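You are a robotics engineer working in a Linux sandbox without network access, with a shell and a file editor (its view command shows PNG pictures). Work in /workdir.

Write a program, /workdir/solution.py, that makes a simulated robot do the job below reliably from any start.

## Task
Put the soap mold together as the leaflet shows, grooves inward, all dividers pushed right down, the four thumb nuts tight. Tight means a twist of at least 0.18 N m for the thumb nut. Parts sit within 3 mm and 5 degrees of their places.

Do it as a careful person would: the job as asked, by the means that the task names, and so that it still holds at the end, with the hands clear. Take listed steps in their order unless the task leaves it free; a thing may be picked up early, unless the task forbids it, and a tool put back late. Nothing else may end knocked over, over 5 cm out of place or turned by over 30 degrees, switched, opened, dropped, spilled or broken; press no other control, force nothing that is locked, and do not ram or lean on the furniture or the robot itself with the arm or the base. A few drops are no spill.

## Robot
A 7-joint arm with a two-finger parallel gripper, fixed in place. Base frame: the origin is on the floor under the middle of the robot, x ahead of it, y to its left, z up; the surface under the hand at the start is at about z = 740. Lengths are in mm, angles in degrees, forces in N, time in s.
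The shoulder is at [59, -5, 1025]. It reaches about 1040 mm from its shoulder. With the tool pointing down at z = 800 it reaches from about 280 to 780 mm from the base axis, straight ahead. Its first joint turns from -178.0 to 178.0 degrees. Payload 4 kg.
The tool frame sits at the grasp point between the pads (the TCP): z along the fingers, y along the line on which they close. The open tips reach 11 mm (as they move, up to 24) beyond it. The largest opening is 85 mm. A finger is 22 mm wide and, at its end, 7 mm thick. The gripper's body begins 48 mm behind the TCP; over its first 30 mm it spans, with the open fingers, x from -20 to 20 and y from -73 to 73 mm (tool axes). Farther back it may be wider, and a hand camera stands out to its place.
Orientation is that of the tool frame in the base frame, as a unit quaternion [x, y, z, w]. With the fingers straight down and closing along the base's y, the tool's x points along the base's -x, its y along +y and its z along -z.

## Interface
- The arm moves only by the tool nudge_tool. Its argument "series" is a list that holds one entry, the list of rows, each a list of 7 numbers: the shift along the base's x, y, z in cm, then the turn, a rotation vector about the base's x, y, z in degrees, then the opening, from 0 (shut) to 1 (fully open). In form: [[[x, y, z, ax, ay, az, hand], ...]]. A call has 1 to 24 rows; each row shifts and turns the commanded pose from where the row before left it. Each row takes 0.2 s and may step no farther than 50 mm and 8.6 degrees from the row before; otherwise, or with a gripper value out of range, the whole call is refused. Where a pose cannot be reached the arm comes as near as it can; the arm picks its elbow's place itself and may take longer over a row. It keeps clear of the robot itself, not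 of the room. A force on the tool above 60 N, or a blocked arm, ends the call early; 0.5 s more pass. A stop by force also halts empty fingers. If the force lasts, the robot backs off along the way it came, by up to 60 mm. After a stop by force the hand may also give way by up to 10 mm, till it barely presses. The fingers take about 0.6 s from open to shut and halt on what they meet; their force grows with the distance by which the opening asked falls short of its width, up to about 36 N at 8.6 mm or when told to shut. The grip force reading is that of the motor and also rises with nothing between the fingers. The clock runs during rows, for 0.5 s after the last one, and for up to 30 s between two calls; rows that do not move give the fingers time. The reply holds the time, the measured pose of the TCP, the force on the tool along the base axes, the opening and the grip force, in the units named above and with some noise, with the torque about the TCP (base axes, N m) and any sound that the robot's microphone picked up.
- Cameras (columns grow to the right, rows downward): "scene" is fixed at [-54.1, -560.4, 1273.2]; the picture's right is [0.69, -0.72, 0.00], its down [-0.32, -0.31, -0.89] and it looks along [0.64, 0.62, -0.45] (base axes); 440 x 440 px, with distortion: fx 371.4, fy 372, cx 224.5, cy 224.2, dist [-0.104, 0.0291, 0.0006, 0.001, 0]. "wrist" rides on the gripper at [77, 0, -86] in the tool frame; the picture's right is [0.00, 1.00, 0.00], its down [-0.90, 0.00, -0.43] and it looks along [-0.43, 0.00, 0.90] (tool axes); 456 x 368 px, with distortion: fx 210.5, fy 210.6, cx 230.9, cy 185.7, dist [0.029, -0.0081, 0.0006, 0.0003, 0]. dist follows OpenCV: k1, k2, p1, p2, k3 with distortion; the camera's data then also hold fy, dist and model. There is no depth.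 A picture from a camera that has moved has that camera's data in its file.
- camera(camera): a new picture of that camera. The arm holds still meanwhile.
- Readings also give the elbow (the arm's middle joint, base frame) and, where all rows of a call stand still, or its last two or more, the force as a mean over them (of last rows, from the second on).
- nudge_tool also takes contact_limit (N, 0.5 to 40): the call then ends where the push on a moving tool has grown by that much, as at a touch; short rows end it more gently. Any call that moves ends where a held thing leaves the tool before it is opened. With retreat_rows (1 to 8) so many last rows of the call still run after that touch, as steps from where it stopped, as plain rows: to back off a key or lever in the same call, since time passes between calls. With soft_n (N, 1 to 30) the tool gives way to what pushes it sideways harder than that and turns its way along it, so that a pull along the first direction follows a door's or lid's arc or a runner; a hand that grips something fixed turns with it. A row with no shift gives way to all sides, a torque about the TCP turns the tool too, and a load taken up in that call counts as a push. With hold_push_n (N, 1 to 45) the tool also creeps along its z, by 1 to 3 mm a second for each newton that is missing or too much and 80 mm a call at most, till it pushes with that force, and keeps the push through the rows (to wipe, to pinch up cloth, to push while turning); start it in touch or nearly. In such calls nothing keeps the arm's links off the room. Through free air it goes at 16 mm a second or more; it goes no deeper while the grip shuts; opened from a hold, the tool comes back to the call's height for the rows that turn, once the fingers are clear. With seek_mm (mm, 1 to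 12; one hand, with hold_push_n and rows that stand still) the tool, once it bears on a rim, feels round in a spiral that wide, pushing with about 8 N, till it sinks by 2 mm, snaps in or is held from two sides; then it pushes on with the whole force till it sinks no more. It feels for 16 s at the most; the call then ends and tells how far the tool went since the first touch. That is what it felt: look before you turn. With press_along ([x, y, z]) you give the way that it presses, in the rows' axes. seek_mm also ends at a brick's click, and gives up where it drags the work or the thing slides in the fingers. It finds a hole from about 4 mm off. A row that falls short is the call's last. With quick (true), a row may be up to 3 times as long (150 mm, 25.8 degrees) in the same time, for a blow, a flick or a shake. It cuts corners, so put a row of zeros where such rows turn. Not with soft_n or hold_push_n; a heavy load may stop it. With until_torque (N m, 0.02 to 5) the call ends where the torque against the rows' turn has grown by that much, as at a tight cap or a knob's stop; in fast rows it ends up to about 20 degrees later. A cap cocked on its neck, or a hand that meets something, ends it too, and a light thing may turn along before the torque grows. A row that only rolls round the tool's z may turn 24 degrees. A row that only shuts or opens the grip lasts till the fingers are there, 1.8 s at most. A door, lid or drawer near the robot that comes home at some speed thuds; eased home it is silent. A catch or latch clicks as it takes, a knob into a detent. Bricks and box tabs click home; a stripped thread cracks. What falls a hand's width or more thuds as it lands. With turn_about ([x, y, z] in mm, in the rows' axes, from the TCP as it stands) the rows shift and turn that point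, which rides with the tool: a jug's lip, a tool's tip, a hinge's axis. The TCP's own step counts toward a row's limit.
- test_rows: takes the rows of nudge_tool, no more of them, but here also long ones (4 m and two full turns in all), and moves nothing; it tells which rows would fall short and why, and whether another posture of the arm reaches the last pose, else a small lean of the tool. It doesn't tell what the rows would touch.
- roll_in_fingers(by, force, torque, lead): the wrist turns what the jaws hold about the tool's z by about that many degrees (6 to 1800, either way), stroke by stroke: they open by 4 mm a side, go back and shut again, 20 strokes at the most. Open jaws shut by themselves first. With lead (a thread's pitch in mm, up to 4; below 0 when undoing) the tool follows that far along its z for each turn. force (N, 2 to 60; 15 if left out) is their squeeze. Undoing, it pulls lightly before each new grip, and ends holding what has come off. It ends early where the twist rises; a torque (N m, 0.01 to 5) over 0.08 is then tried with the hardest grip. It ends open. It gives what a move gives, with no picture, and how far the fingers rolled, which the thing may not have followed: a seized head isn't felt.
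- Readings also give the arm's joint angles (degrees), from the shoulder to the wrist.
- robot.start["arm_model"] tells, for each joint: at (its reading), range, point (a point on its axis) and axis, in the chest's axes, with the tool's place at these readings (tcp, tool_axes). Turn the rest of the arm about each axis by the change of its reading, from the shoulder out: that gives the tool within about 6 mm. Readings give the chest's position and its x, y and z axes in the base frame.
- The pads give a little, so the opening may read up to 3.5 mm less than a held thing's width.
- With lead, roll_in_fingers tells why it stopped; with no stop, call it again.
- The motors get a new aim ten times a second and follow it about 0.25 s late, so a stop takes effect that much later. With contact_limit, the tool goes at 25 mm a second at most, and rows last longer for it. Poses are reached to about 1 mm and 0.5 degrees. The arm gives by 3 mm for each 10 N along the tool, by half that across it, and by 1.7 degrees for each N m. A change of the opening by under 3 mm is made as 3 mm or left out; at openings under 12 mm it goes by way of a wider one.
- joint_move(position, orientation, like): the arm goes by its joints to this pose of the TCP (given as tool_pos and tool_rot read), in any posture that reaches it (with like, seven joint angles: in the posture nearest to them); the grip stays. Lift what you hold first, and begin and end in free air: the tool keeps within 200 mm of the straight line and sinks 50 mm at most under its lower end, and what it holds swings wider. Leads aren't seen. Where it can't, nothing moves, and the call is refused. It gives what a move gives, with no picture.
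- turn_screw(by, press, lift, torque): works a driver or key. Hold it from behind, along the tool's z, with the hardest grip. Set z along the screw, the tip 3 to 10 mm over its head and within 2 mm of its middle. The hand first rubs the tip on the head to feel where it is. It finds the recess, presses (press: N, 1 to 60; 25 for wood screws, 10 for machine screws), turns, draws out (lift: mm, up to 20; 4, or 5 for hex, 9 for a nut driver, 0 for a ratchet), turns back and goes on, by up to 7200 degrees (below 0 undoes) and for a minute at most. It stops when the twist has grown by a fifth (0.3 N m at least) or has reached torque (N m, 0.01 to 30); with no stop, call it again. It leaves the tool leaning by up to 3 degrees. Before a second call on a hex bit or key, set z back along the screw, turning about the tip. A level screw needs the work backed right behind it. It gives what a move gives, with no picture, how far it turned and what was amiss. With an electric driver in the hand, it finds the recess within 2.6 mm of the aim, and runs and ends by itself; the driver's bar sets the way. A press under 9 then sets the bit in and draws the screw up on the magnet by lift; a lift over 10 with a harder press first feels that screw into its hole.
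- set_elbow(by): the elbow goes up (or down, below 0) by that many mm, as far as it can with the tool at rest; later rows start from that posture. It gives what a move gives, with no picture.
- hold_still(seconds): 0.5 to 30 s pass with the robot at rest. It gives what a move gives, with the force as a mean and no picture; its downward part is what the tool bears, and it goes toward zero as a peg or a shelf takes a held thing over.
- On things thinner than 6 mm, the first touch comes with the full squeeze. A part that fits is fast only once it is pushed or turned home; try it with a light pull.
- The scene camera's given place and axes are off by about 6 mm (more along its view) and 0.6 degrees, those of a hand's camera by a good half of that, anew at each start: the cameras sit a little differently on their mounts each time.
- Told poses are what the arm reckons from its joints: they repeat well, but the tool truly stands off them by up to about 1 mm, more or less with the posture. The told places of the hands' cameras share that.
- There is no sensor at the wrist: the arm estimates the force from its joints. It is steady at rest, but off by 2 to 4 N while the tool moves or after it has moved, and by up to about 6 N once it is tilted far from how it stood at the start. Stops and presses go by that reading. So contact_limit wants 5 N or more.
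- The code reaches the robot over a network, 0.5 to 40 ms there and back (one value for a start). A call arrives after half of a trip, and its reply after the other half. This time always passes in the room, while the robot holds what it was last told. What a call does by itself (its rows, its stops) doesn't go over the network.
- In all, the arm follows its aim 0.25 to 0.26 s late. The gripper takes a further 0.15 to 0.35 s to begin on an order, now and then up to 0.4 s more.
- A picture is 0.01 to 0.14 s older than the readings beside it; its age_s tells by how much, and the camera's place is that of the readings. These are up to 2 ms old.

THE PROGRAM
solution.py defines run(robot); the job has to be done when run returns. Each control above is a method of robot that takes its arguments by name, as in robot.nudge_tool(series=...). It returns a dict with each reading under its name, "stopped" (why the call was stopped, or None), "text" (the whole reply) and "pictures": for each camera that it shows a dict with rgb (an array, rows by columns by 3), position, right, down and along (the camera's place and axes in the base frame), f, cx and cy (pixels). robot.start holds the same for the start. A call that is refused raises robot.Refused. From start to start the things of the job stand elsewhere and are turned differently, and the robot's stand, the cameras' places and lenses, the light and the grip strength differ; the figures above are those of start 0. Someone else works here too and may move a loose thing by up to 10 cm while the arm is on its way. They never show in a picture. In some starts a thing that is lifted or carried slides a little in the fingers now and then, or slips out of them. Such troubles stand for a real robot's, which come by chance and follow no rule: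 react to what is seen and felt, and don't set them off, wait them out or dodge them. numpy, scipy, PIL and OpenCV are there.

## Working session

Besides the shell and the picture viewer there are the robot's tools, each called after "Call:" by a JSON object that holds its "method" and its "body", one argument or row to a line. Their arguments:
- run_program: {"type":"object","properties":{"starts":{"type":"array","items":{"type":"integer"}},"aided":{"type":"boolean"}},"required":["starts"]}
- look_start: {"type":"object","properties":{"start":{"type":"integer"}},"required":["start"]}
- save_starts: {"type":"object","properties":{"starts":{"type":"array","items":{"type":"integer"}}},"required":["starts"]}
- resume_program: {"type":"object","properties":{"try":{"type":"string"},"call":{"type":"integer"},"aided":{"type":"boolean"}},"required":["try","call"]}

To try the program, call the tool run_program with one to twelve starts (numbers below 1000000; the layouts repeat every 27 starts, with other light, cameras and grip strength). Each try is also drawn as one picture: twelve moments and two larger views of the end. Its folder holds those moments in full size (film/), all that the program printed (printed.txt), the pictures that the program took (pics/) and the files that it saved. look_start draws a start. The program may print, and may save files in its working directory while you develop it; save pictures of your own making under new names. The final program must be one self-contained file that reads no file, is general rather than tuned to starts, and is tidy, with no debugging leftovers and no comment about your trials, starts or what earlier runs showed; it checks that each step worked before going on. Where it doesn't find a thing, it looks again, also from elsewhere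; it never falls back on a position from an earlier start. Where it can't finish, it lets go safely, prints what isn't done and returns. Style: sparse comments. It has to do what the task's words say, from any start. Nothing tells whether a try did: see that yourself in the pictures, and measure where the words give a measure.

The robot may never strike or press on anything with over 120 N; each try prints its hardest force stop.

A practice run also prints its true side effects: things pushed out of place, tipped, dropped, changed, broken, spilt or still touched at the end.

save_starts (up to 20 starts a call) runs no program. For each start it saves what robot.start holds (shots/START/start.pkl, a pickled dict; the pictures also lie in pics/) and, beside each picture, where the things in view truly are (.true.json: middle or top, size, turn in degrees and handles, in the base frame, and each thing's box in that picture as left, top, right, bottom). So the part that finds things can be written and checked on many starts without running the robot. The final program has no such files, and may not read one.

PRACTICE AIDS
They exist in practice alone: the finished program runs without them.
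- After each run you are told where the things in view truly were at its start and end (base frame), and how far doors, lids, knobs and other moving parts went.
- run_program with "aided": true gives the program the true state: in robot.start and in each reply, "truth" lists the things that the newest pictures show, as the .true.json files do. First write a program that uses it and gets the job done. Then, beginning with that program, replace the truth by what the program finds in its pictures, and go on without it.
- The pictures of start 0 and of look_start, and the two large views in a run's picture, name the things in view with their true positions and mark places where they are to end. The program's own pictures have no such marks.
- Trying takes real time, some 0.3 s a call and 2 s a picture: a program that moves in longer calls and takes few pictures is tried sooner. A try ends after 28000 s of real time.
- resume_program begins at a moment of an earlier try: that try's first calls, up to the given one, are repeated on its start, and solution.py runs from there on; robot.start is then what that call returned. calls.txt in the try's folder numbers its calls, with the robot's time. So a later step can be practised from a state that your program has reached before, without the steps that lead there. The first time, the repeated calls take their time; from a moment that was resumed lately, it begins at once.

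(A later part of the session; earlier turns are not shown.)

```bash
cd /workdir; cat dev/dbg.py | head -150; cat dev/ev.sh; cat dev/mk.sh dev/final.sh dev/mkr.sh
```

```text
import pickle,time,traceback
cv2.setNumThreads(1)
np.set_printoptions(precision=2,suppress=True,linewidth=250)
KNOWN={'time_s','tool_pos','tool_rot','contact_force','mean force','ft_torque','grip_width','gripper_force','joint angles','elbow','chest position','chest axes','fingers rolled','strokes','stopped','sound','','taken','stops so far',"joints allow a turn about the tool's z of"}
SPY=[None];LOGF=[None]
class Spy:
    def __init__(s,robot): s.r=robot;s.start=robot.start;s.calls=0;s.t=robot.start['time_s'];s.truth=robot.start.get('truth');s.n=0;s.Refused=robot.Refused;SPY[0]=s
    def __getattr__(s,k):
        f=getattr(s.r,k)
        def g(**kw):
            r=f(**kw);s.calls+=1;s.t=r.get('time_s',s.t)
            if k=='camera': s.truth=r.get('truth')
            if r.get('sound'): log('   SOUND',r['sound'])
            if r.get('stopped') and 'contact_limit' not in kw: log('   STOP',r['stopped'])
            for l in r.get('text','').split('\n'):
                if l.split(':')[0].strip() not in KNOWN and not l.startswith('stopped'): log('   TEXT',l)
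            return r
        return g
def log(*a):
    if SPY[0] is None:
        if LOGF[0]: print(*a)
        return
    if LOGF[0] is None: LOGF[0]=open('log.txt','w')
    print('%4d'%SPY[0].t,*a,file=LOGF[0],flush=True)
def keep_view(v):
    s=SPY[0];s.n+=1
    pickle.dump(dict(jpg=cv2.imencode('.png',v.rgb.astype(np.uint8))[1],hand=v.hand,mount=v.mount.copy(),focal=v.focal,centre=v.centre,dist=v.dist,gripper=v.gripper.boxes,white=getattr(v,'soft').mean((0,1))/v.rgb.mean((0,1)),carried=[(p.shape.name,p.T) for p in v.carried],truth=s.truth,call=s.calls),open('v%03d.pkl'%s.n,'wb'))
    log('      view',s.n,'call',s.calls)
SH={'mold base':BASE,'grooved side':SIDE,'mold end':END,'long divider':LONG,'cross divider':CROSS,'clamp batten':BATTEN,'thumb nut':NUT}
def describe(p):
    R=turn(-Z*yaw_of(p.T))@p.T[:3,:3];s='%s %s yaw %.2f rp %s sup %.2f/%d'%(p.shape.name,np.round(p.T[:3,3],1),yaw_of(p.T),np.round(rotvec(R)[:2],1),p.support,p.seen)
    tr=[t for t in (SPY[0] and SPY[0].truth or []) if SH.get(t['name']) is p.shape or (t['name']=='mold base' and p.shape.name=='mold')]
    if tr:
        c=apply(p.T,(0,0,44 if p.shape.name in('mold','base') else p.shape.height/2));t=min(tr,key=lambda t:norm(c-t['centre']))
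        s+=' | true d %s yaw %d tilt %d'%(np.round(c-t['centre'],1),t['yaw'],t['tilt'])
    return s
def show(p,tag=''): print(tag,describe(p))
def rep(a,tag,goal=None):
    r=a.reading
    e='' if goal is None else 'err %s %s'%(a.T[:3,3]-goal[:3,3],rotvec(a.T[:3,:3]@goal[:3,:3].T))
    log(tag,a.T[:3,3],e,'F',r['contact_force'],r['ft_torque'],'w',r['grip_width'],r['gripper_force'],r['stopped'] or '')
def truth_parts(tr):
    out=[]
    for t in tr:
        if t['name'] in SH:
            s=SH[t['name']];c=t['centre']
            out.append(Part(s,flat(c[0],c[1],t['foot_top_z'][0] if t['tilt']==0 else c[2]-s.height/2,t['yaw']+(90 if s is BATTEN else 0))))
    return out
def truth_of(name,p):
    tr=[t for t in (SPY[0].truth or []) if t['name']==name]
    return min(tr,key=lambda t:norm(np.array(t['centre'])-p)) if tr else None
SHAPES={s.name:s for s in (BOARD,BASE,SIDE,END,LONG,CROSS,BATTEN,NUT)}
def keep_job(j,tag):
    P=lambda p:None if p is None else (p.shape.name,p.T,p.slack)
    pickle.dump(dict(homes={k.name:v for k,v in j.homes.items()},span=j.span,board=j.board,white=j.white,origin=j.origin,full_grip=j.full_grip,base=P(j.base),held=P(j.held),grip=j.grip,loose=[P(p) for p in j.loose],seats=[P(s.part) for s in j.seats],mount=j.arm.mount,aimed=j.arm.aimed,asked=j.arm.asked,call=SPY[0].calls),open('job_%s.pkl'%tag,'wb'))
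def load_job(j,d):
    def P(x):
        if x is None: return None
        p=Part(SHAPES[x[0]],np.array(x[1]));p.slack=x[2];return p
    j.board,j.base,j.held=d['board'],P(d['base']),P(d['held']);j.white,j.origin,j.full_grip=d['white'],d['origin'],d['full_grip'];j.grip=d['grip'];j.loose=[P(x) for x in d['loose']];j.surveys=1;j.span=d.get('span');j.homes={SHAPES[k]:v for k,v in d.get('homes',{}).items()}
    for s,x in zip(j.seats,d['seats']): s.part=P(x)
    j.arm.mount,j.arm.aimed,j.arm.asked=d['mount'],d['aimed'],d['asked'];SPY[0].calls=d['call']
TRUE_NAME={v:k for k,v in SH.items()}
VERBOSE=False
#!/bin/bash
cd /workdir; for d in runs/$1_start${2:-*}; do echo "--- $d"; grep -vE "TEXT (taken|joints|stopped|stops)|twist at the wrist" $d/log.txt | grep -E "RETRY|TROUBLE|FAILED|PRESS [^n]|REGRIP|screwed.*False|SOUND|STOP|SHORT|TEXT|INJECT|DROPPED|READY|PUSH|SHAKE|rock [1-9]|MISGRIP|HOOKED" | sed -E "s/\{'name': '[a-z ]*', //; s/'size': \[[^]]*\], //; s/ +/ /g" | cut -c1-${W:-120} | head -${N:-14}; done
#!/bin/bash
cd /workdir; cat src/[0-8]*.py dev/dbg.py "$@" > solution.py; python3 -m py_compile solution.py
#!/bin/bash
# tidy build: no logging
cd /workdir; cat src/[0-8]*.py | grep -v '#DBG' | python3 -c "
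import sys,re
s=sys.stdin.read()
s=re.sub(r'\n{4,}','\n\n\n',s)
s=re.sub(r'\n+(# -{64} )',r'\n\n\n\1',s)
open(sys.argv[1],'w').write(s.rstrip()+'\n')" ${1:-solution.py}
python3 -m py_compile ${1:-solution.py}; grep -nE '\b(log|rep|describe|keep_view|keep_job|truth_of|TRUE_NAME|VERBOSE|Spy|traceback|pickle|time)\b[(.\[]' ${1:-solution.py} | grep -v 'cv2.log'; wc ${1:-solution.py}
#!/bin/bash
# mkr.sh job.pkl extra.py
cd /workdir; python3 -c "import sys;print('\nJOB='+repr(open(sys.argv[1],'rb').read()))" $1 > /tmp/job.py; dev/mk.sh /tmp/job.py $2
```

```bash
cd /workdir; sed -n 262,400p runs/031_start39/log.txt | grep -v "hardest press" | cut -c1-230
```

```text
 389    base base [559.3 189.7 749. ] yaw -89.66 rp [0. 0.] sup 0.80/387
 389    high 2.1/0.78 0.7/0.75 -0.4/0.81 0.1/0.73 -0.6/0.82 -0.7/0.89
 389 === seat 6 cross divider call 253 [10.7, 18.4, -9.7, 127.3, 38.0, 12.9, -46.9]
 392       view 51 call 255
 394       view 52 call 257
 394   near cross divider [525.  -87.5 750.4] yaw 0.16 rp [-0.7  0.2] sup 0.79/272
 394   slid cross divider [525.  -87.5 750.4] yaw 0.16 rp [-0.7  0.2] sup 0.79/272
 394   level cross divider [525. -87. 749.] yaw 0.16 rp [-0.  0.] sup 0.83/274 0.3
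 394   plan [ 0.    0.   36.16  0.    0.    0.  ] 20.0
 398       view 53 call 259
 398   above cross divider [524.7 -87.8 748.7] yaw 0.19 rp [-0.4 -0.1] sup 0.99/154
 398   found cross divider [524.7 -87.5 748.6] yaw 0.22 rp [-0. -0.] sup 0.85/350
 403   gripped [525.  -88.  785.2] err [ 0.31 -0.5   0.42] [-0.18  0.35 -0.1 ] F [-1.2, -1.0, 1.9] [0.08, -0.07, 0.05] w 3.9 39.3 
 407    STOP stopped in row 9: the held thing left the tool; the commanded pose is now the measured one
 407    TEXT heard: thud
 407 RETRY a part slipped out of the fingers 
 407 === seat 6 cross divider call 264 [-1.7, 37.5, -28.0, 83.2, 19.0, 64.5, -29.4]
 411       view 54 call 268
 412       view 55 call 270
 412   track mold [559.1 190.  749.1] yaw -89.48 rp [ 0.1 -0.1] sup 0.68/2306 moved [-0.35 -0.16  0.1   0.13 -0.15  0.19]
 412    base base [559.1 189.3 749. ] yaw -89.62 rp [-0.  0.] sup 0.82/254
 412    high 0.7/0.79 2.3/0.78 -0.6/0.81 -0.0/0.75 0.6/0.74 -1.5/0.86
 416       view 56 call 272
 418       view 57 call 274
 419       view 58 call 276
 421       view 59 call 278
 421     cand cross divider [528.4  -4.9 748.4] yaw 172.08 rp [-0.9 -1.2] sup 0.18/502
 421     cand cross divider [528.4  33.  745.7] yaw 175.21 rp [-1.5  0.2] sup 0.35/419
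 421     cand cross divider [695.5 202.2 747.2] yaw 97.32 rp [1.2 0.4] sup 0.40/249
 421     cand cross divider [701.  157.6 747. ] yaw 97.60 rp [ 1.8 -0.3] sup 0.36/270
 421     cand cross divider [548.5  -9.5 740.6] yaw 175.08 rp [-0.3  0.7] sup 0.17/510
 421     fallen cross divider [539.4  24.9 765.2] yaw 174.48 rp [-89.3  -0.1] sup 0.83/427 0.83
 421   DROPPED [554.9 128.8 914.3] cross divider [539.4  24.9 765.2] yaw 174.48 rp [-89.3  -0.1] sup 0.83/427
 447       view 60 call 280
 449       view 61 call 282
 449   near cross divider [539.1  25.2 764.5] yaw 174.54 rp [-89.4  -0.1] sup 0.91/319
 449   level cross divider [539.1  25.2 764.4] yaw 174.54 rp [-89.4  -0. ] sup 0.91/319 5
 449   READY cross divider [539.1  25.2 764.4] yaw 174.54 rp [-89.4  -0. ] sup 0.91/319 (array([ -20.33,  -20.71,   22.71,   -0.  , -127.92, -126.63]), np.float64(61.03819569710163), np.float64(4.0666666666666655)) True
 453       view 62 call 284
 453   above cross divider [539.2  24.3 765.1] yaw 174.63 rp [-89.4   0.1] sup 0.80/111
 453   found cross divider [539.   24.4 764.8] yaw 174.57 rp [-89.6   0. ] sup 0.87/437
 459   gripped [558.2   0.8 782.4] err [ 1.1   0.82 -3.26] [-0.05 -0.31  0.39] F [1.0, -1.8, 4.0] [0.33, -0.05, 0.09] w 45.2 43.8 
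 466   laid down [489.9 108.2 831.4] err [ 0.96 -0.44 -0.09] [-0.24 -0.03 -0.15] F [0.5, -0.5, 1.6] [0.05, -0.03, 0.07] w 45.2 43.4 stopped in row 12: the force on the tool changed by as much as was asked; the commanded pose now l
 471       view 63 call 296
 473       view 64 call 298
 473   near cross divider [467.  129.3 813.1] yaw -177.84 rp [-90.4  -0.1] sup 0.84/305
 473   slid cross divider [467.  129.3 813.1] yaw -177.84 rp [-90.4  -0.1] sup 0.84/305
 473   level cross divider [466.9 129.3 813.5] yaw -177.84 rp [-90.1  -0. ] sup 0.90/305 5
 473   READY cross divider [466.9 129.3 813.5] yaw -177.84 rp [-90.1  -0. ] sup 0.90/305 (array([ 50.  ,  -0.  ,  44.16,   0.  , 180.  ,   0.  ]), np.float64(20.0), 15.0) False
 480    LAG [ 0.71 -0.44 -3.05  3.03  1.12  0.14]
 481       view 65 call 302
 481   above cross divider [466.2 129.3 814. ] yaw -177.84 rp [-90.4  -0.1] sup 0.73/93
 481   found cross divider [467.  129.5 814.1] yaw -177.84 rp [-90.5  -0. ] sup 0.87/397
 485    TEXT the wrist leant on something, up to 50 N
 485   gripped [419.7  55.9 814.6] err [  0.99 -27.55   0.89] [-3.27 -0.29 -0.86] F [0.1, -3.1, 0.9] [-0.28, -0.21, 0.09] w 19.9 0.2 stopped in row 4: the force on the tool changed by as much as was asked; the commanded pose now l
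 487    TEXT the wrist leant on something, up to 6 N
 487 RETRY the fingers did not get hold of the cross divider 
 487 === seat 6 cross divider call 306 [-42.5, 75.7, -9.2, 96.2, -47.2, 87.7, 78.2]
 495       view 66 call 310
 497       view 67 call 312
 497   track mold [559.1 188.9 749. ] yaw -89.20 rp [ 0.1 -0.1] sup 0.69/2140 moved [ 0.35  0.02 -0.05  0.15 -0.08  0.42]
 497    base base [559.1 188.9 749. ] yaw -89.52 rp [-0.  0.] sup 0.76/303
 497    high 1.5/0.78 0.4/0.82 -0.2/0.74 0.4/0.77 1.1/0.79 1.2/0.84
 500       view 68 call 314
 501       view 69 call 316
 501   near cross divider [466.6 129.6 814. ] yaw -177.89 rp [-90.2   0.1] sup 0.88/304
 501   slid cross divider [466.6 129.6 814. ] yaw -177.89 rp [-90.2   0.1] sup 0.88/304
 501   level cross divider [466.7 129.6 813.9] yaw -177.85 rp [-90.4  -0.1] sup 0.87/304 5
 501   READY cross divider [466.7 129.6 813.9] yaw -177.85 rp [-90.4  -0.1] sup 0.87/304 (array([ 50.  ,  -0.  ,  44.16,   0.  , 180.  ,   0.  ]), np.float64(20.0), 15.0) False
 508    TEXT the wrist leant on something, up to 5 N
 508       view 70 call 318
 508   above cross divider [467.  129.6 814. ] yaw -177.87 rp [-90.4  -0.2] sup 0.91/78
 508   found cross divider [466.7 129.6 814. ] yaw -177.83 rp [-90.4  -0.1] sup 0.89/376
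 510    TEXT the wrist leant on something, up to 63 N
 510   gripped [419.1  48.6 821.1] err [  0.67 -35.     7.27] [-0.52 -0.83 -0.39] F [1.3, -3.3, 3.8] [-0.69, -0.11, 0.22] w 20.3 0.0 stopped in row 3: the arm was blocked (hand on something outside); the commanded pose is now the 
 511    TEXT the wrist leant on something, up to 13 N
 512    TEXT the wrist leant on something, up to 50 N
 512 RETRY the fingers did not get hold of the cross divider 
 512 === seat 6 cross divider call 322 [-35.8, 74.9, 0.6, 96.1, -52.7, 94.5, 83.1]
 513    TEXT the wrist leant on something, up to 5 N
 520       view 71 call 326
 522       view 72 call 328
 522   track mold [559.2 189.2 749. ] yaw -89.20 rp [ 0.1 -0. ] sup 0.69/2142 moved [-0.23  0.16 -0.    0.15 -0.04  0.32]
 522    base base [559.2 189.2 749. ] yaw -89.51 rp [ 0. -0.] sup 0.73/309
 522    high 1.7/0.77 -0.0/0.80 -0.5/0.78 0.0/0.72 1.2/0.77 1.4/0.84
 526       view 73 call 330
 527       view 74 call 332
 527   near cross divider [466.9 129.5 813.8] yaw -177.91 rp [-89.7   0. ] sup 0.85/303
 527   slid cross divider [466.9 129.5 813.8] yaw -177.91 rp [-89.7   0. ] sup 0.85/303
 527   level cross divider [466.9 129.5 813.6] yaw -177.88 rp [-89.9   0. ] sup 0.87/305 5
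 527   READY cross divider [466.9 129.5 813.6] yaw -177.88 rp [-89.9   0. ] sup 0.87/305 (array([  35.  ,   -9.18,   43.19,   -0.  , -179.01,  -18.82]), np.float64(38.71205217359834), 22.5) False
 533       view 75 call 334
 533   above cross divider [466.2 130.  814.1] yaw -177.92 rp [-90.2  -0.1] sup 0.88/143
 533   found cross divider [466.4 130.  814.2] yaw -177.84 rp [-90.3  -0.1] sup 0.84/448
 539   gripped [433.3  86.1 821.9] err [ 0.27  0.66 -1.23] [ 0.23  0.15 -0.07] F [1.4, -1.6, 3.4] [-0.08, -0.18, 0.4] w 3.9 40.6 
 552    settle [ 0.77 -1.33 -0.45  0.08  0.28  0.01] slid -0.3 F [-2.4  1.1 13.7]
 563     feel 14.0 0 -3.3 [0. 0.] lag [-0.49  0.39] F [ 1.2 -1.1  2.4]
 564     feel 14.0 0 -6.0 [0. 0.] lag [-0.3  0.2] F [ 1.6 -1.   2.1]
 568     feel 14.0 1 -3.3 [0. 0.] lag [-0.67  1.01] F [-1.9 -0.6  1.8]
 568     feel 14.0 1 -6.0 [0. 0.] lag [-0.44  0.61] F [-1.1  0.4  0.9]
```

```bash
cd /workdir; sed -n 275,310p runs/031_start39/calls.txt | cut -c1-260; ls runs/031_start39/film; cat runs/031_start39/printed.txt
```

```text
275 419.9 s nudge_tool
276 419.9 s camera
277 421.1 s nudge_tool
278 421.1 s camera
279 447.7 s nudge_tool
280 447.7 s camera
281 449.6 s nudge_tool
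282 449.6 s camera
283 453.6 s nudge_tool
284 453.6 s camera
285 454.4 s nudge_tool
286 456.8 s nudge_tool
287 458.0 s nudge_tool
288 459.7 s nudge_tool
289 461.0 s nudge_tool
290 463.3 s nudge_tool
291 466.5 s nudge_tool
292 467.2 s nudge_tool
293 468.3 s nudge_tool
294 469.7 s nudge_tool
295 471.9 s nudge_tool
296 472.0 s camera
297 473.7 s nudge_tool
298 473.7 s camera
299 480.0 s nudge_tool
300 481.2 s nudge_tool
301 481.9 s nudge_tool
302 481.9 s camera
303 483.4 s nudge_tool
304 485.2 s nudge_tool
305 485.9 s nudge_tool
306 487.1 s nudge_tool
307 488.6 s nudge_tool
308 490.5 s nudge_tool
309 495.4 s nudge_tool
310 495.4 s camera
00_0s.png
01_63s.png
02_100s.png
03_163s.png
04_258s.png
05_399s.png
06_554s.png
07_761s.png
08_959s.png
09_1257s.png
10_1573s.png
11_1960s.png
The mold is assembled and its four nuts are tight.
```

```bash
cd /workdir; cat dev/e16.py; cat dev/g6.py dev/g7.py dev/drops.py dev/env.py; cat src/20_vision.py
```

```text
def run(robot):
    robot=Spy(robot); robot.start=dict(robot.start,pictures=robot.camera(camera="wrist")["pictures"]); job=Job(robot); load_job(job,pickle.loads(JOB)); arm=job.arm; seat=job.seats[1]; goal=job.base.T@seat.T
    low=arm.aimed; arm.aimed=arm.T
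    def tr(tag):
        job.look(); log(tag,arm.force,[(t['name'][:6],t['centre'],t['tilt']) for t in SPY[0].truth if t['name'] in('mold base','grooved side')])
    try:
        stayed=job.mold_lies
        def spy(v):
            r=stayed(v); tr('STAYED %s'%r); return r
        job.mold_lies=spy
        spy(job.look()); arm.move(shifted(low,-Z*2),step=5)
        ok=job.withdraw(seat,goal); log('withdraw',ok); job.mold_lies=stayed
        if ok: job.check_mold(); goal=job.insert(seat,goal)
        seat.part=job.release();seat.part.T=goal;job.verify(seat);tr('end')
    except Exception: log(traceback.format_exc())
exec(open('/workdir/dev/drops.py').read())
def cases():
  for f in sorted(glob.glob('runs/%s_*/log.txt'%sys.argv[1])):
    run=os.path.dirname(f);last=None
    for l in open(f):
        m=re.search(r'=== seat (\d+) (.*?) call (\d+)',l)
        if m: job='%s/job_%s_%s.pkl'%(run,m.group(1),m.group(3))
        m=re.search(r'DROPPED \[.*?\] (.*?) \[(.*?)\] yaw (\S+) rp \[(.*?)\]',l)
        if m: yield run,job,Part(BYNAME[m.group(1)],pose(np.array(m.group(2).split(),float),turn(Z*float(m.group(3)))@turn(np.r_[np.array(m.group(4).split(),float),0])))
for run,job,p in cases():
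    j=offline_job(pickle.load(open(job,'rb')));j.held=None;j.loose.append(p);t0=time.time()
    s='%s %s tilt %.0f at %s'%(run[5:],p.shape.name[:5],tilt_of(p.T),np.round(apply(inv(j.base.T),middle(p))))
    if j.graspable(p): continue
    try:
        H,way=j.plan_push(p);p.T=shifted(p.T,way-15*unit(way));s+=' push %s lean %.0f -> %s'%(np.round(way@j.base.T[:3,:3]),norm(lean_and_roll(H)[0]),j.graspable(p))
    except Trouble as e: s+=' STUCK'
    print(s,'%.1fs'%(time.time()-t0),flush=True)
exec(open('/workdir/dev/drops.py').read())
seen=set()
for run in sorted(glob.glob('runs/017_start*')):
    out=[]
    for i in range(15):
        fs=glob.glob('%s/job_%d*.pkl'%(run,i));fs=[f for f in fs if re.search(r'job_%d(_\d+)?\.pkl'%i,f)]
        if not fs: continue
        j=offline_job(pickle.load(open(fs[0],'rb')));seat=j.seats[i];j.held=None
        if j.missing(seat.shape)>0 or seat.part: continue
        p=j.next_loose(seat);goal=j.base.T@seat.T
        if i==1 and j.pull_needed(): continue
        if p.shape is NUT: G=j.plan_nut_grasp(p);out.append('n%d'%G.opening if G else 'NONE')
        else:
            G=j.plan_grasp(p,top_grasps(p.shape),[goal] if p.shape in (SIDE,END) else [goal,goal@HALF_TURN])[0]
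            out.append('%.0f/%.0f'%(G.cost,G.opening-p.shape.width) if G else 'NONE')
    print(run[5:],*out)
exec(open('/workdir/dev/env.py').read())
import re
class FakeRobot:
    def __init__(s): s.start=pickle.load(open('shots/0/start.pkl','rb'))
def offline_job(d):
    j=Job(FakeRobot());SPY[0]=type('S',(),dict(calls=0,truth=None,t=0))();load_job(j,d);SPY[0]=None;return j
def drops():
    for f in sorted(glob.glob('runs/019_*/log.txt')):
        run=os.path.dirname(f);prev={}
        for l in open(f):
            m=re.search(r'DROP (.*?) (\d+) \[(.*?)\] (\d+) (.*)',l)
            if m: yield run,BYNAME[m.group(1)],np.array(m.group(3).split(),float),int(m.group(4)),eval(m.group(5))
def load_drop(run,n):
    j=offline_job(pickle.load(open('%s/job_drop%d.pkl'%(run,n),'rb')))
    return j,[loadv(run,n+k) for k in range(4)]
def drops21(pat='runs/02[1-9]_*/log.txt'):
    for f in sorted(glob.glob(pat)):
        run=os.path.dirname(f);vs=[];job=None
        for l in open(f):
            m=re.search(r'=== seat (\d+) (.*?) call (\d+)',l)
            if m: job='%s/job_%s_%s.pkl'%(run,m.group(1),m.group(3));shape=BYNAME[m.group(2)]
            m=re.search(r'view (\d+) call',l)
            if m: vs.append(int(m.group(1)))
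            m=re.search(r'DROPPED \[(.*?)\]',l)
            if m: yield run,shape,np.array(m.group(1).split(),float),vs[-4:],job
def load21(run,ns,job):
    j=offline_job(pickle.load(open(job,'rb')));j.held=None;views=[loadv(run,n) for n in ns]
    tr={}
    for v in views:
        for t in v.truth or []: tr[(t['name'],tuple(t['centre']))]=t
    return j,views,list(tr.values())
import glob,sys,os,json
os.chdir('/workdir');sys.path.insert(0,'dev')
for f in sorted(glob.glob(''+os.environ.get('SRC','src')+'/[0-8]*.py'))+['dev/dbg.py','dev/draw.py']: exec(compile(open(f).read(),f,'exec'))
from pk import sheet
from PIL import Image
BYNAME={s.name:s for s in (BASE,SIDE,END,LONG,CROSS,BATTEN,NUT)}
def loadv(run,n,mount=None):
    d=pickle.load(open('%s/v%03d.pkl'%(run,n),'rb'))
    v=View(dict(rgb=cv2.imdecode(d['jpg'],1),f=d['focal'][0],fy=d['focal'][1],cx=d['centre'][0],cy=d['centre'][1],dist=d['dist']),d['hand'],85,d['mount'] if mount is None else mount)
    v.gripper.boxes=d['gripper'];v.carried=[Part(BYNAME[k],T) for k,T in d['carried']];v.soft*=d.get('white',1);v.truth=d['truth'];return v

# ---------------------------------------------------------------- edge fitting

VIEW_ERROR = np.array([0.3, 0.3, 0.3, 0.05, 0.05, 0.05])
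FIXED = np.zeros(6)


def tip_length(opening):
    """How far the fingertips reach beyond the TCP at this opening."""
    return float(np.interp(opening, [0, 20, 40, 60, 85], [24.3, 23.6, 21.8, 18.4, 11.0]))


def gripper_shape(opening):
    s, y, tip = Shape('gripper', 0, 0, 0), opening / 2, tip_length(opening)
    for side in (-1, 1):
        s.box(-13.5, 13.5, *sorted((side * (y - 1.5), side * (y + 11))), -50, tip + 2)
        s.box(-13.5, 13.5, *sorted((side * (y - 1.5), side * (y + 19))), -50, tip - 12)
        s.box(-22, 22, *sorted((side * (y - 6), side * 85)), -100, tip - 36)
    s.box(-22, 22, -55, 55, -120, -46)
    return s


class Part:
    def __init__(self, shape, T):
        self.shape, self.T = shape, T
        self.support, self.seen, self.spread = 0.0, 0, np.full(6, np.inf)
        self.merit, self.slack = 0.0, FIXED


class View:
    """A wrist picture, taken with the hand at `hand` and the camera at `mount` on the hand."""

    def __init__(self, picture, hand, opening, mount):
        self.hand, self.mount, self.carried = hand, mount, []
        self.focal = np.array([picture['f'], picture.get('fy', picture['f'])])
        self.centre = np.array([picture['cx'], picture['cy']])
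        self.dist = np.array(picture.get('dist', np.zeros(5)), float)
        self.rgb = np.asarray(picture['rgb'], np.float32)
        self.gripper = gripper_shape(opening)
        self.soft = cv2.GaussianBlur(self.rgb, (3, 3), 0.6)
        self.novel = np.ones(self.rgb.shape[:2], np.float32)

    @property
    def eye(self):
        return self.hand @ self.mount

    def project(self, points):
        """Pixels of these points, and which of them lie in the picture."""
        c = apply(inv(self.eye), points)
        depth = np.maximum(c[..., 2], 1.0)
        x, y = np.clip(c[..., 0] / depth, -1.5, 1.5), np.clip(c[..., 1] / depth, -1.5, 1.5)
        k1, k2, p1, p2, k3 = self.dist
        r = x * x + y * y
        g = 1 + r * (k1 + r * (k2 + r * k3))
        uv = np.stack([x * g + 2 * p1 * x * y + p2 * (r + 2 * x * x),
                       y * g + p1 * (r + 2 * y * y) + 2 * p2 * x * y], -1) * self.focal + self.centre
        size = np.array(self.rgb.shape[1::-1])
        return uv, (c[..., 2] > 25) & (uv > 4).all(-1) & (uv < size - 5).all(-1)

    def hidden(self, points, parts):
        eye, out = self.eye[:3, 3], np.zeros(len(points), bool)
        for shape, T in [(p.shape, p.T) for p in parts + self.carried] + [(self.gripper, self.hand)] if len(points) else ():
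            start, ends = (eye - T[:3, 3]) @ T[:3, :3], (points - T[:3, 3]) @ T[:3, :3]
            low, high = shape.boxes[:, 0] + 0.1, shape.boxes[:, 1] - 0.1
            if ((np.maximum(start, ends.max(0)) < low.min(0)) | (np.minimum(start, ends.min(0)) > high.max(0))).any():
                continue
            ray = (ends - start + 1e-9).T[:, None]
            a, b = (low - start).T[..., None] / ray, (high - start).T[..., None] / ray
            enter, leave = np.minimum(a, b).max(0), np.maximum(a, b).min(0)
            out |= ((enter < leave) & (enter < 1) & (leave > 0)).any(0)
        return out

    def colours(self, points, parts):
        """The colours at those of the points that are in sight."""
        uv, seen = self.project(points)
        u, v = np.round(uv[seen & ~self.hidden(points, parts)]).astype(int).T
        return self.soft[v, u]

    def outline(self, part, scene):
        """The part's visible edge points: own coordinates, directions, pixels and pixel normals."""
        s, eye = part.shape, apply(inv(part.T), self.eye[:3, 3])
        points, tangents = [s.points], [s.tangents]
        for x, y, radius, z0, z1 in s.barrels:
            across = np.cross(unit(np.array([x - eye[0], y - eye[1], 0])), Z) * radius
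            axis = np.linspace((x, y, z0), (x, y, z1), 6)
            points += [axis - across, axis + across]
            tangents += [np.tile(Z, (12, 1))]
        points, tangents = np.vstack(points), np.vstack(tangents)
        world = apply(part.T, points)
        uv, keep = self.project(world)
        keep[keep] = ~self.hidden(world[keep], [part] + [p for p in scene if p is not part])
        points, tangents, uv = points[keep], tangents[keep], uv[keep]
        along = self.project(apply(part.T, points + 0.2 * tangents))[0] - uv
        keep = np.linalg.norm(along, axis=1) > 0.03
        return points[keep], tangents[keep], uv[keep], unit(along[keep])[:, ::-1] * [1, -1]

    def explain(self, scene):
        """Marks the pixels whose edges belong to these parts."""
        self.novel = np.ones_like(self.novel)
        for part in scene:
            for uv, normal in zip(*self.outline(part, scene)[2:]):
                ends = np.round(uv + np.outer((-2, 2), (normal[1], -normal[0]))).astype(np.int32)
                cv2.polylines(self.novel, [ends], False, 0, 5)

    def edges(self, uv, normal, reach):
        """Offset and relative strength of the colour edge nearest to each pixel along its normal."""
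        steps = np.arange(-reach - 2, reach + 2.01, 0.5)
        along = normal[:, ::-1] * [-1, 1]
        profile = 0
        for side in (-1, 0, 1):
            at = (uv + side * along)[:, None] + normal[:, None] * steps[:, None]
            profile = profile + cv2.remap(self.rgb, at.astype(np.float32), None, cv2.INTER_CUBIC,
                                          borderMode=cv2.BORDER_REPLICATE) / 3
        slope = 2 * np.linalg.norm(gaussian_filter1d(profile, 1.3, axis=1, order=1, mode='nearest'), axis=2)
        peak = (slope >= np.roll(slope, 1, 1)) & (slope > np.roll(slope, -1, 1)) & (np.abs(steps) <= reach)
        merit = np.minimum(slope, 30) * peak * np.exp(-(steps / reach) ** 2)
        i, k = np.clip(merit.argmax(1), 1, len(steps) - 2), np.arange(len(uv))
        a, b, c = slope[k, i - 1], slope[k, i], slope[k, i + 1]
        offset = steps[i] + 0.25 * np.clip((a - c) / np.minimum(a - 2 * b + c, -1e-6), -1, 1)
        return offset, b * peak[k, i] / (3 + 0.02 * profile[k, i].mean(1))


def crowded(uv, normal):
    """Edge points that lie too near to a parallel edge to be told from it."""
    d = uv[:, None] - uv[None]
    across = np.abs((d * normal[:, None]).sum(2))
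    return ((across > 0.5) & (across < 2.8) & ((d ** 2).sum(2) < 36) & (np.abs(normal @ normal.T) > 0.98)).any(1)


def twist(x):
    return pose(x[:3], turn(x[3:]))


def untwist(T):
    return np.r_[T[:3, 3], rotvec(T)]


def lever(gradient, points):
    return np.c_[gradient, np.radians(np.cross(points, gradient))]


def fit(views, parts, slack, scene=(), reaches=(6, 4, 2.5, 2, 1.5, 1.5), view_error=VIEW_ERROR, mount_error=FIXED):
    """Moves the parts (and the views, a little) until the model edges lie on the pictures' edges.

    slack holds the deviations to expect of a part along and about its own axes. With mount_error
    the camera's mount, which all views share, is corrected as well.
    """
    scene = list(parts) + [p for p in scene if p not in parts]
    n, m = len(parts), len(views)
    sigma = np.r_[np.broadcast_to(slack, (n, 6)).ravel(), np.tile(view_error, m), mount_error] + 1e-4
    first, told, mount = [p.T for p in parts], [v.hand for v in views], views[0].mount
    told_mount = mount.copy()
    for reach in reaches:
        found = []
        for j, view in enumerate(views):
            for i, part in enumerate(parts):
                points, tangents, uv, normal = view.outline(part, scene)
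                if len(points):
                    offset, strength = view.edges(uv, normal, reach)
                    found.append((i, j, points, np.abs(tangents).argmax(1), normal, uv + normal * offset[:, None],
                                  np.where(crowded(uv, normal), 0.1, 1), strength))
        for _ in range(3):
            state = np.concatenate([untwist(inv(a) @ p.T) for a, p in zip(first, parts)]
                                   + [untwist(inv(a) @ v.hand) for a, v in zip(told, views)]
                                   + [untwist(inv(told_mount) @ mount)])
            H, g = np.diag(sigma ** -2), state / sigma ** 2
            seen, good = np.zeros((n, 3)), np.zeros((n, 3))
            for i, j, points, axis, normal, edge, weight, strength in found:
                view, T = views[j], parts[i].T
                world = apply(T, points)
                miss = ((view.project(world)[0] - edge) * normal).sum(1)
                c = apply(inv(view.eye), world)
                slope = np.c_[normal, -(normal * c[:, :2]).sum(1) / c[:, 2]] * view.focal[0] / c[:, 2:]
                out = slope @ view.eye[:3, :3].T
                J = np.c_[lever(out @ T[:3, :3], points),
                          -lever(out @ view.hand[:3, :3], apply(inv(view.hand), world)), -lever(slope, c)]
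                w = weight * np.clip(strength - 0.6, 0, 1.5) / (1 + (miss / max(0.3, reach / 4)) ** 2) ** 2 / 0.24
                at = np.r_[6 * i:6 * i + 6, 6 * (n + j):6 * (n + j) + 6, 6 * (n + m):6 * (n + m) + 6]
                H[np.ix_(at, at)] += J.T @ (J * w[:, None])
                g[at] += J.T @ (w * miss)
                seen[i] += np.bincount(axis, weight, 3)
                good[i] += np.bincount(axis, weight * (np.abs(miss) < 0.75) * (strength > 0.8), 3)
            step = -np.linalg.solve(H, g).reshape(-1, 6)
            mount[:] = mount @ twist(step[-1])
            for part, x in zip(parts, step):
                part.T = part.T @ twist(x)
            for view, x in zip(views, step[n:]):
                view.hand = view.hand @ twist(x)
    spread = np.sqrt(np.diag(np.linalg.inv(H))).reshape(-1, 6)
    for i, part in enumerate(parts):
        share = np.sqrt(seen[i]) + 1e-6
        part.seen, part.spread = int(seen[i].sum()), spread[i]
        part.support = float((good[i] / share).sum() / share.sum())
```

```bash
cd /workdir; cat src/30_search.py; python3 dev/vw.py 2 1.5 031_start39:65,70
```

```text
# ---------------------------------------------------------------- searching

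CELL = 2.0
WORK_AREA = (280.0, -600.0, 960.0, 800.0)
# log(green / red), log(blue / green), least and greatest brightness
COLOURS = {'base': (-0.02, -0.04, 150, 999), 'side': (-0.38, -0.47, 45, 170), 'end': (-0.38, -0.47, 45, 170),
           'long divider': (-0.01, -0.03, 110, 999), 'cross divider': (0.16, 0.07, 70, 999),
           'batten': (-0.28, -0.23, 25, 190), 'nut': (0.0, 0.0, 0, 100)}


def likeness(rgb, shape):
    warm, yellow, darkest, lightest = COLOURS[shape.name]
    r, g, b = cv2.split(cv2.log(rgb + 4))
    light = rgb.mean(2)
    return (np.exp(-((g - r - warm) / 0.16) ** 2 - ((b - g - yellow) / 0.18) ** 2)
            * np.clip(np.minimum(light - darkest, lightest - light) / 20 + 1, 0, 1))


class Plan:
    """The views laid into one level plane: where they agree on edges and on a part's colour."""

    def __init__(self, views, shape, z, area):
        self.corner = np.array(area[:2])
        x, y = np.meshgrid(*[np.arange(a, b, 4 * CELL) + 2 * CELL for a, b in zip(area, area[2:])], indexing='ij')
        grid, size = np.stack([x, y, 0 * x + z], -1), (4 * x.shape[1], 4 * x.shape[0])
        total, count = np.zeros((3, *size[::-1]), np.float32), 1e-3
        for view in views:
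            uv, seen = view.project(grid)
            seen[seen] = ~view.hidden(grid[seen], [])
            if not seen.any():
                continue
            seen = cv2.resize(seen.astype(np.float32), size) > 0.9
            rgb, novel = (cv2.remap(m, cv2.resize(uv.astype(np.float32), size), None, cv2.INTER_LINEAR)
                          for m in (view.soft, view.novel))
            gx, gy = (cv2.Sobel(cv2.log(rgb + 12), -1, *d, scale=1 / 8) for d in ((0, 1), (1, 0)))
            xx, yy, xy = (cv2.GaussianBlur(cv2.transform(m, np.ones((1, 3))), (3, 3), 0)
                          for m in (gx * gx, gy * gy, gx * gy))
            scale = novel / (xx + yy + 0.004)
            total += np.array([(yy - xx) * scale, -2 * xy * scale, likeness(rgb, shape)]) * seen
            count = count + seen.astype(np.float32)
        self.margin = int((shape.length / 2 + 30) / CELL)
        self.cos, self.sin, self.colour = np.pad(total / count, [(0, 0)] + [(self.margin,) * 2] * 2, 'edge')
        self.size = total.shape[1:]

    def mean(self, layer, offsets):
        """For each cell, the mean of the layer at these offsets from it."""
        out = np.zeros(self.size, np.float32)
        for i, j in np.round(np.asarray(offsets) / CELL).astype(int) + self.margin:
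            out += layer[i:i + self.size[0], j:j + self.size[1]]
        return out / len(offsets)

    def peaks(self, score, count, least, apart):
        for _ in range(count):
            cell = np.unravel_index(score.argmax(), score.shape)
            if score[cell] < least:
                return
            yield cell, self.corner + (np.array(cell) + 0.5) * CELL
            cv2.circle(score, (int(cell[1]), int(cell[0])), int(apart / CELL), 0, -1)

    def rectangles(self, length, width, count):
        """Middles and headings of the best matches to a rectangle."""
        along, across = np.linspace(-0.5, 0.5, 10) * (length - 8), np.array([-0.3, 0.3]) * width
        flanks = [(u, s * width / 2) for u in along for s in (-1, 1)]
        tips = [(s * length / 2, v) for v in across for s in (-1, 1)]
        beyond = [(s * (length / 2 + 10), v) for v in across for s in (-1, 1)]
        face = [(u, across[i % 2] * (width > 8)) for i, u in enumerate(along)]
        best, yaws = np.zeros(self.size, np.float32), np.zeros(self.size, np.float32)
        for yaw in np.linspace(0, 180, int(length / 3), endpoint=False):
            R, a = turn(Z * yaw)[:2, :2].T, np.radians(2 * yaw)
            edge = self.cos * np.float32(np.cos(a)) + self.sin * np.float32(np.sin(a))
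            score = (np.maximum(self.mean(edge, flanks @ R) - 0.15 * self.mean(edge, tips @ R), 0)
                     * (self.mean(self.colour, face @ R) - 0.15 * self.mean(self.colour, beyond @ R)))
            yaws[score > best] = yaw
            best = np.maximum(best, score)
        return [(*xy, yaws[cell]) for cell, xy in self.peaks(best, count, 0.12, 24)]

    def discs(self, radius, count):
        ring = np.c_[np.cos(np.arange(12) * np.pi / 6), np.sin(np.arange(12) * np.pi / 6)]
        inside = self.mean(self.colour, np.r_[ring[::2] * 0.4 * radius, ring * 0.7 * radius])
        score = inside - 1.2 * self.mean(self.colour, ring * (radius + 12))
        return [(*xy, 0.0) for _, xy in self.peaks(score, count, 0.2, 1.7 * radius)]


HALF_TURN = flat(0, 0, 0, 180)
# rough height of the top of a loose part, and how loosely it may lie (mm and degrees)
RESTING = {SIDE: (792.0, (6, 6, 5, 2, 2, 3)), END: (793.0, (6, 6, 4, 1.5, 1.5, 3)),
           LONG: (794.0, (6, 3, 2, 1, 1, 3)), CROSS: (794.0, (6, 3, 2, 1, 1, 3)),
           BATTEN: (755.0, (8, 8, 6, 12, 4, 4)), NUT: (760.0, (5, 5, 6, 20, 20, 0))}


def around(point, reach):
    return (point[0] - reach, point[1] - reach, point[0] + reach, point[1] + reach)


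def middle(part):
    return apply(part.T, (0, 0, part.shape.height / 2))


def gap(points, part):
    """Distances of these points from the part's bulk."""
    local, boxes = apply(inv(part.T), points)[..., None, :], part.shape.boxes
    return np.linalg.norm(np.maximum(np.maximum(boxes[:, 0] - local, local - boxes[:, 1]), 0), axis=-1).min(-1)


def core(part):
    """Points spread over the middle plane of a part."""
    s = part.shape
    across = (Y if s.width > s.height else Z) * (max(s.width, s.height) / 2 - 8)
    line = np.linspace(-1, 1, 15)[:, None] * X * (s.length / 2 - 8) + Z * s.height / 2
    return apply(part.T, np.r_[line - across, line, line + across])


def overlap(a, b):
    return (gap(core(a) + 3 * Z, b) < 0.25 * min(a.shape.width, a.shape.height) + 1).sum() > 2


def credible(part, scene):
    """Whether enough of a fitted part is in sight, and it is not sunk into anything."""
    return (part.support > 0.4 and part.seen > 15 + 0.6 * part.shape.length
            and apply(part.T, part.shape.points)[:, 2].min() > TABLE_Z - 6 and not any(overlap(part, p) for p in scene))


def standing(part, views, scene):
    """How well the views bear out a part: by its edges, if they are not other parts' edges, and by its colour."""
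    if not credible(part, scene):
        return 0.0
    pixels = [np.round(v.outline(part, scene)[2]).astype(int).T for v in views]
    novel = np.concatenate([v.novel[rows, columns] for v, (columns, rows) in zip(views, pixels)]).mean()
    colours = np.vstack([v.colours(core(part), scene) for v in views] + [np.zeros((1, 3), np.float32)])
    return (part.support * np.sqrt(min(1, part.seen / (1.5 * part.shape.length + 60))) * min(1, 0.35 + novel)
            * min(1, 0.4 + likeness(colours[None], part.shape).mean()))


def fallen(part):
    return part.shape is not NUT and tilt_of(part.T) > 20


def about_middle(shape, vector):
    return pose(Z * shape.height / 2, turn(vector)) @ flat(0, 0, -shape.height / 2)


def ways_round(part):
    """The poses of a part that differ only in where its grooves or slots are."""
    turns = {SIDE: [Z], END: [Z], LONG: [X], CROSS: [X]}.get(part.shape, [])
    return [part.T] + [part.T @ about_middle(part.shape, 180 * axis) for axis in turns]


def nut_rests(nut, views, floor):
    """For each way in which a nut may lie about here, the pose that best fills the nut-coloured patches.

    Gives that pose, its slack and a merit.
    """
    centre, half, play = middle(nut), 24, 12
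    cells = np.moveaxis(np.mgrid[-half - play:half + play + 1, -half - play:half + play + 1, 0:1][..., 0], 0, -1) + centre
    patches = []
    for view in views:
        uv, seen = view.project(cells)
        seen[seen] = ~view.hidden(cells[seen], [])
        if seen[half + play, half + play]:
            rgb = cv2.remap(view.soft, uv.astype(np.float32), None, cv2.INTER_LINEAR)
            patch = np.maximum(likeness(rgb, NUT), np.clip((45 - rgb.mean(2)) / 15, 0, 0.5)) - 0.5
            patches.append((view.eye[:3, 3], (patch * seen).astype(np.float32)))
    ring = np.c_[np.cos(np.arange(16) * np.pi / 8), np.sin(np.arange(16) * np.pi / 8), np.zeros(16)]
    # blur takes about a millimetre off a patch
    drums = [np.r_[ring * (r - 1) + Z * (z + 1), ring * (r - 1) + Z * (NUT_H - 1)] for r, z in ((COLLAR_R, 0), (NUT_R, COLLAR_H))]

    def match(height, way, tilt):
        T, score = pose((*centre[:2], height), turn(Z * way) @ turn(Y * tilt)) @ flat(0, 0, -NUT_H / 2), np.zeros((1, 1))
        for eye, patch in patches:
            mask = np.zeros((2 * half + 1,) * 2, np.uint8)
            for rays in (apply(T, drum) - eye for drum in drums):
                shadow = (eye + rays * (centre[2] - eye[2]) / rays[:, 2:] - centre)[:, 1::-1] + half
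                cv2.fillConvexPoly(mask, cv2.convexHull(np.int32(16 * shadow)), 1, shift=4)
            score = score + cv2.matchTemplate(patch, mask.astype(np.float32), cv2.TM_CCORR) / (len(patches) * np.pi * NUT_R ** 2)
        return score.max(), shifted(T, (*np.subtract(np.unravel_index(score.argmax(), score.shape), play), 0))

    levels = {floor(centre[:2] + 10 * r[:2]) for r in ring[::4]}
    ways = [([(z + NUT_H / 2, 0, tilt) for z in levels], (2, 2, 0.2, 0.3, 0.3, 0), 0.11) for tilt in (0, 180)]
    ways += [([(z + NUT_R - 0.3, quarter + way, 90) for z in levels for way in range(-45, 45, 15)], (0.3, 2, 2, 8, 1, 0), 0.11)
             for quarter in range(0, 360, 90)]
    ways += [([(min(levels) + 9 + tilt / 15, way, abs(over - tilt)) for tilt in (20, 42) for way in range(0, 360, 45)],
              (3, 3, 3, 15, 15, 0), 0) for over in (0, 180)]
    rests = [(*max((match(*w) for w in poses), key=lambda m: m[0]), slack, bonus) for poses, slack, bonus in ways]
    best = max(r[0] for r in rests)
    return [(T, slack, bonus + 3 * (score - best)) for score, T, slack, bonus in rests]


def refine(part, views, scene, floor):
    """Fits a loose part, trying the ways round that a rough search can't tell apart."""
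    shape, tries = part.shape, []
    slack = RESTING[shape][1] if tilt_of(part.T) < 3 or shape is BATTEN else (5, 5, 5, 6, 4, 4)
    starts = [(T, slack, -0.1 * (tilt_of(T) > 150)) for T in ways_round(part)]
    for T, slack, merit in nut_rests(part, views, floor) if shape is NUT else starts:
        tries.append(Part(shape, T))
        fit(views, tries[-1:], slack, scene, (4, 2.5, 1.5, 1.5), FIXED)
        tries[-1].slack, tries[-1].merit = slack, tries[-1].support + merit
        log('      try', describe(tries[-1]), '%.2f' % merit) if VERBOSE else 0  #DBG
    return max(tries, key=lambda p: p.merit)


def find_fallen(shape, views, area, scene):
    """The likeliest part of this shape in the area, in whatever way it has come to lie; may be none."""
    plain, size = slab(shape.name, shape.length, shape.width, shape.height), (0, shape.width, shape.height)

    def fitted(model, T, slack, reaches):
        part = Part(model, T)
        fit(views, [part], slack, scene, reaches, FIXED)
        part.merit, part.slack = standing(part, views, scene), slack
        return part

    tries = []
    for z in (755, 770, 790, 810, 830):
        plan = Plan(views, shape, z, area)
        for rolls in ((90, 50, -50), (0, 30, -30)):
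            for x, y, yaw in plan.rectangles(shape.length, np.abs(turn(X * max(rolls[0], 20))[1]) @ size, 3):
                for roll, pitch in product(rolls, (0, -10, 10, -20, 20) if z > 760 else (0,)):
                    T = flat(x, y, z - 0.4 * np.abs(turn(X * roll)[2]) @ size - shape.height / 2, yaw)
                    T = T @ about_middle(shape, Y * pitch) @ about_middle(shape, X * roll)
                    tries.append(fitted(plain, T, (10, 10, 10, 20, 8, 8), (9, 6, 4, 2.5, 1.5)))
    if not tries:
        return []
    best = Part(shape, max(tries, key=lambda p: p.merit).T)
    if tilt_of(best.T) > 90:
        best.T = best.T @ about_middle(shape, 180 * X)
    best = max((fitted(shape, T @ flat(x, 0, 0), (10, 5, 5, 6, 4, 4), (6, 4, 2.5, 1.5, 1.5))
                for T in ways_round(best) for x in (0, -14, 14, -28, 28)), key=lambda p: p.merit)
    log('    fallen', describe(best), '%.2f' % best.merit)  #DBG
    return [best] if best.merit > 0.45 else []


def find(shape, views, area, scene, floor, count, any_way=False):
    """The likeliest loose parts of this shape in the area, the best first. Nothing in scene is found."""
    z = RESTING[shape][0]
    for view in views if any_way else ():
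        view.explain(scene)
    plan = Plan(views, shape, z, area)
    known = sum(p.shape is shape for p in scene)
    guesses = (plan.discs(NUT_R, count + known + 4) if shape is NUT
               else plan.rectangles(shape.length, shape.width, count + known + 3))
    guesses = [Part(shape, flat(x, y, z - shape.height, yaw)) for x, y, yaw in guesses]
    found = []

    def admit(part):
        rivals = [p for p in found if overlap(part, p) or overlap(p, part)]
        if all(part.merit > p.merit for p in rivals):
            found[:] = [p for p in found if p not in rivals] + [part]

    for rank, part in enumerate(g for g in guesses if not any(overlap(g, p) for p in scene)):
        part = refine(part, views, scene + [p for p in found if not overlap(part, p)], floor)
        part.merit = part.support - 0.1 * rank if shape is NUT else standing(part, views, scene) - 0.02 * rank
        log('    cand', describe(part))  #DBG
        if credible(part, scene) and (shape is NUT or part.merit > 0.33):
            admit(part)
    sure = [p for p in found if p.support > 0.75]
    if any_way and shape is not NUT and len(sure) < count:
        for part in find_fallen(shape, views, area, scene + sure):
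            admit(part)
    return sorted(found, key=lambda p: -p.merit)[:count]


def slid(part, views, scene):
    """The best fit of a long part among places along its length, where its flanks fit equally well."""
    tries = [Part(part.shape, T @ flat(x, 0, 0)) for T in ways_round(part) for x in (-24, -16, -8, 8, 16, 24)]
    for other in tries:
        fit(views, [other], part.slack, scene, (4, 2.5, 1.5, 1.5), FIXED)
        other.slack = part.slack
    return max([part] + tries, key=lambda p: (p.support - 0.08 * (p is not part)) * min(1, p.seen / (0.8 * part.seen + 1)))


def calibrate(views, rough):
    """Corrects the camera's mount, which all views share; gives the base, with the support of its worst view."""
    mount, hands = views[0].mount, [v.hand for v in views]

    def trial(start, T):
        mount[:], base = start, Part(BASE, T)
        fit(views, [base], (20, 20, 0.2, 0.05, 0.05, 10), reaches=(10, 7, 4, 3, 2, 1.5, 1.5),
            mount_error=(4, 4, 4, 0.4, 0.4, 0.4))
        singles = [Part(BASE, base.T) for _ in views]
        for view, hand, single in zip(views, hands, singles):
            fit([view], [single], FIXED, reaches=(1.5,), view_error=FIXED)
            view.hand = hand
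        worst = min(p.support for p in singles)
        base.merit, base.support = 2 * base.support + worst, worst
        log('   calibrate', describe(base), base.merit, np.array([p.support for p in singles]))  #DBG
        return base, mount.copy()

    starts = [(shifted(mount, (x, y, 0)), shifted(rough.T, hands[0][:3, :3] @ (x, y, 0) * [1, 1, 0]))
              for x, y in product((0, -6, 6), repeat=2)]
    tries = sorted((trial(*start) for start in starts), key=lambda t: -t[0].merit)
    tries += [trial(start, base.T) for base, start in tries[:3]]
    base, mount[:] = max(tries, key=lambda t: t[0].merit)
    return base


def merged(parts):
    """One rigid part, in the frame of the first, for parts that stand square to it."""
    whole = Shape('mold', 300.0, 204.0, STUD_TOP)
    for part in parts:
        T, s = inv(parts[0].T) @ part.T, part.shape
        whole.add(apply(T, s.points), s.tangents @ T[:3, :3].T)
        whole.barrels += [(*apply(T, (x, y, 0))[:2], r, z0 + T[2, 3], z1 + T[2, 3]) for x, y, r, z0, z1 in s.barrels]
        boxes = np.sort(apply(T, s.boxes), axis=1)
        whole.boxes = np.r_[whole.boxes, boxes + [[0.3], [-0.3]]]
    return Part(whole, parts[0].T)
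```

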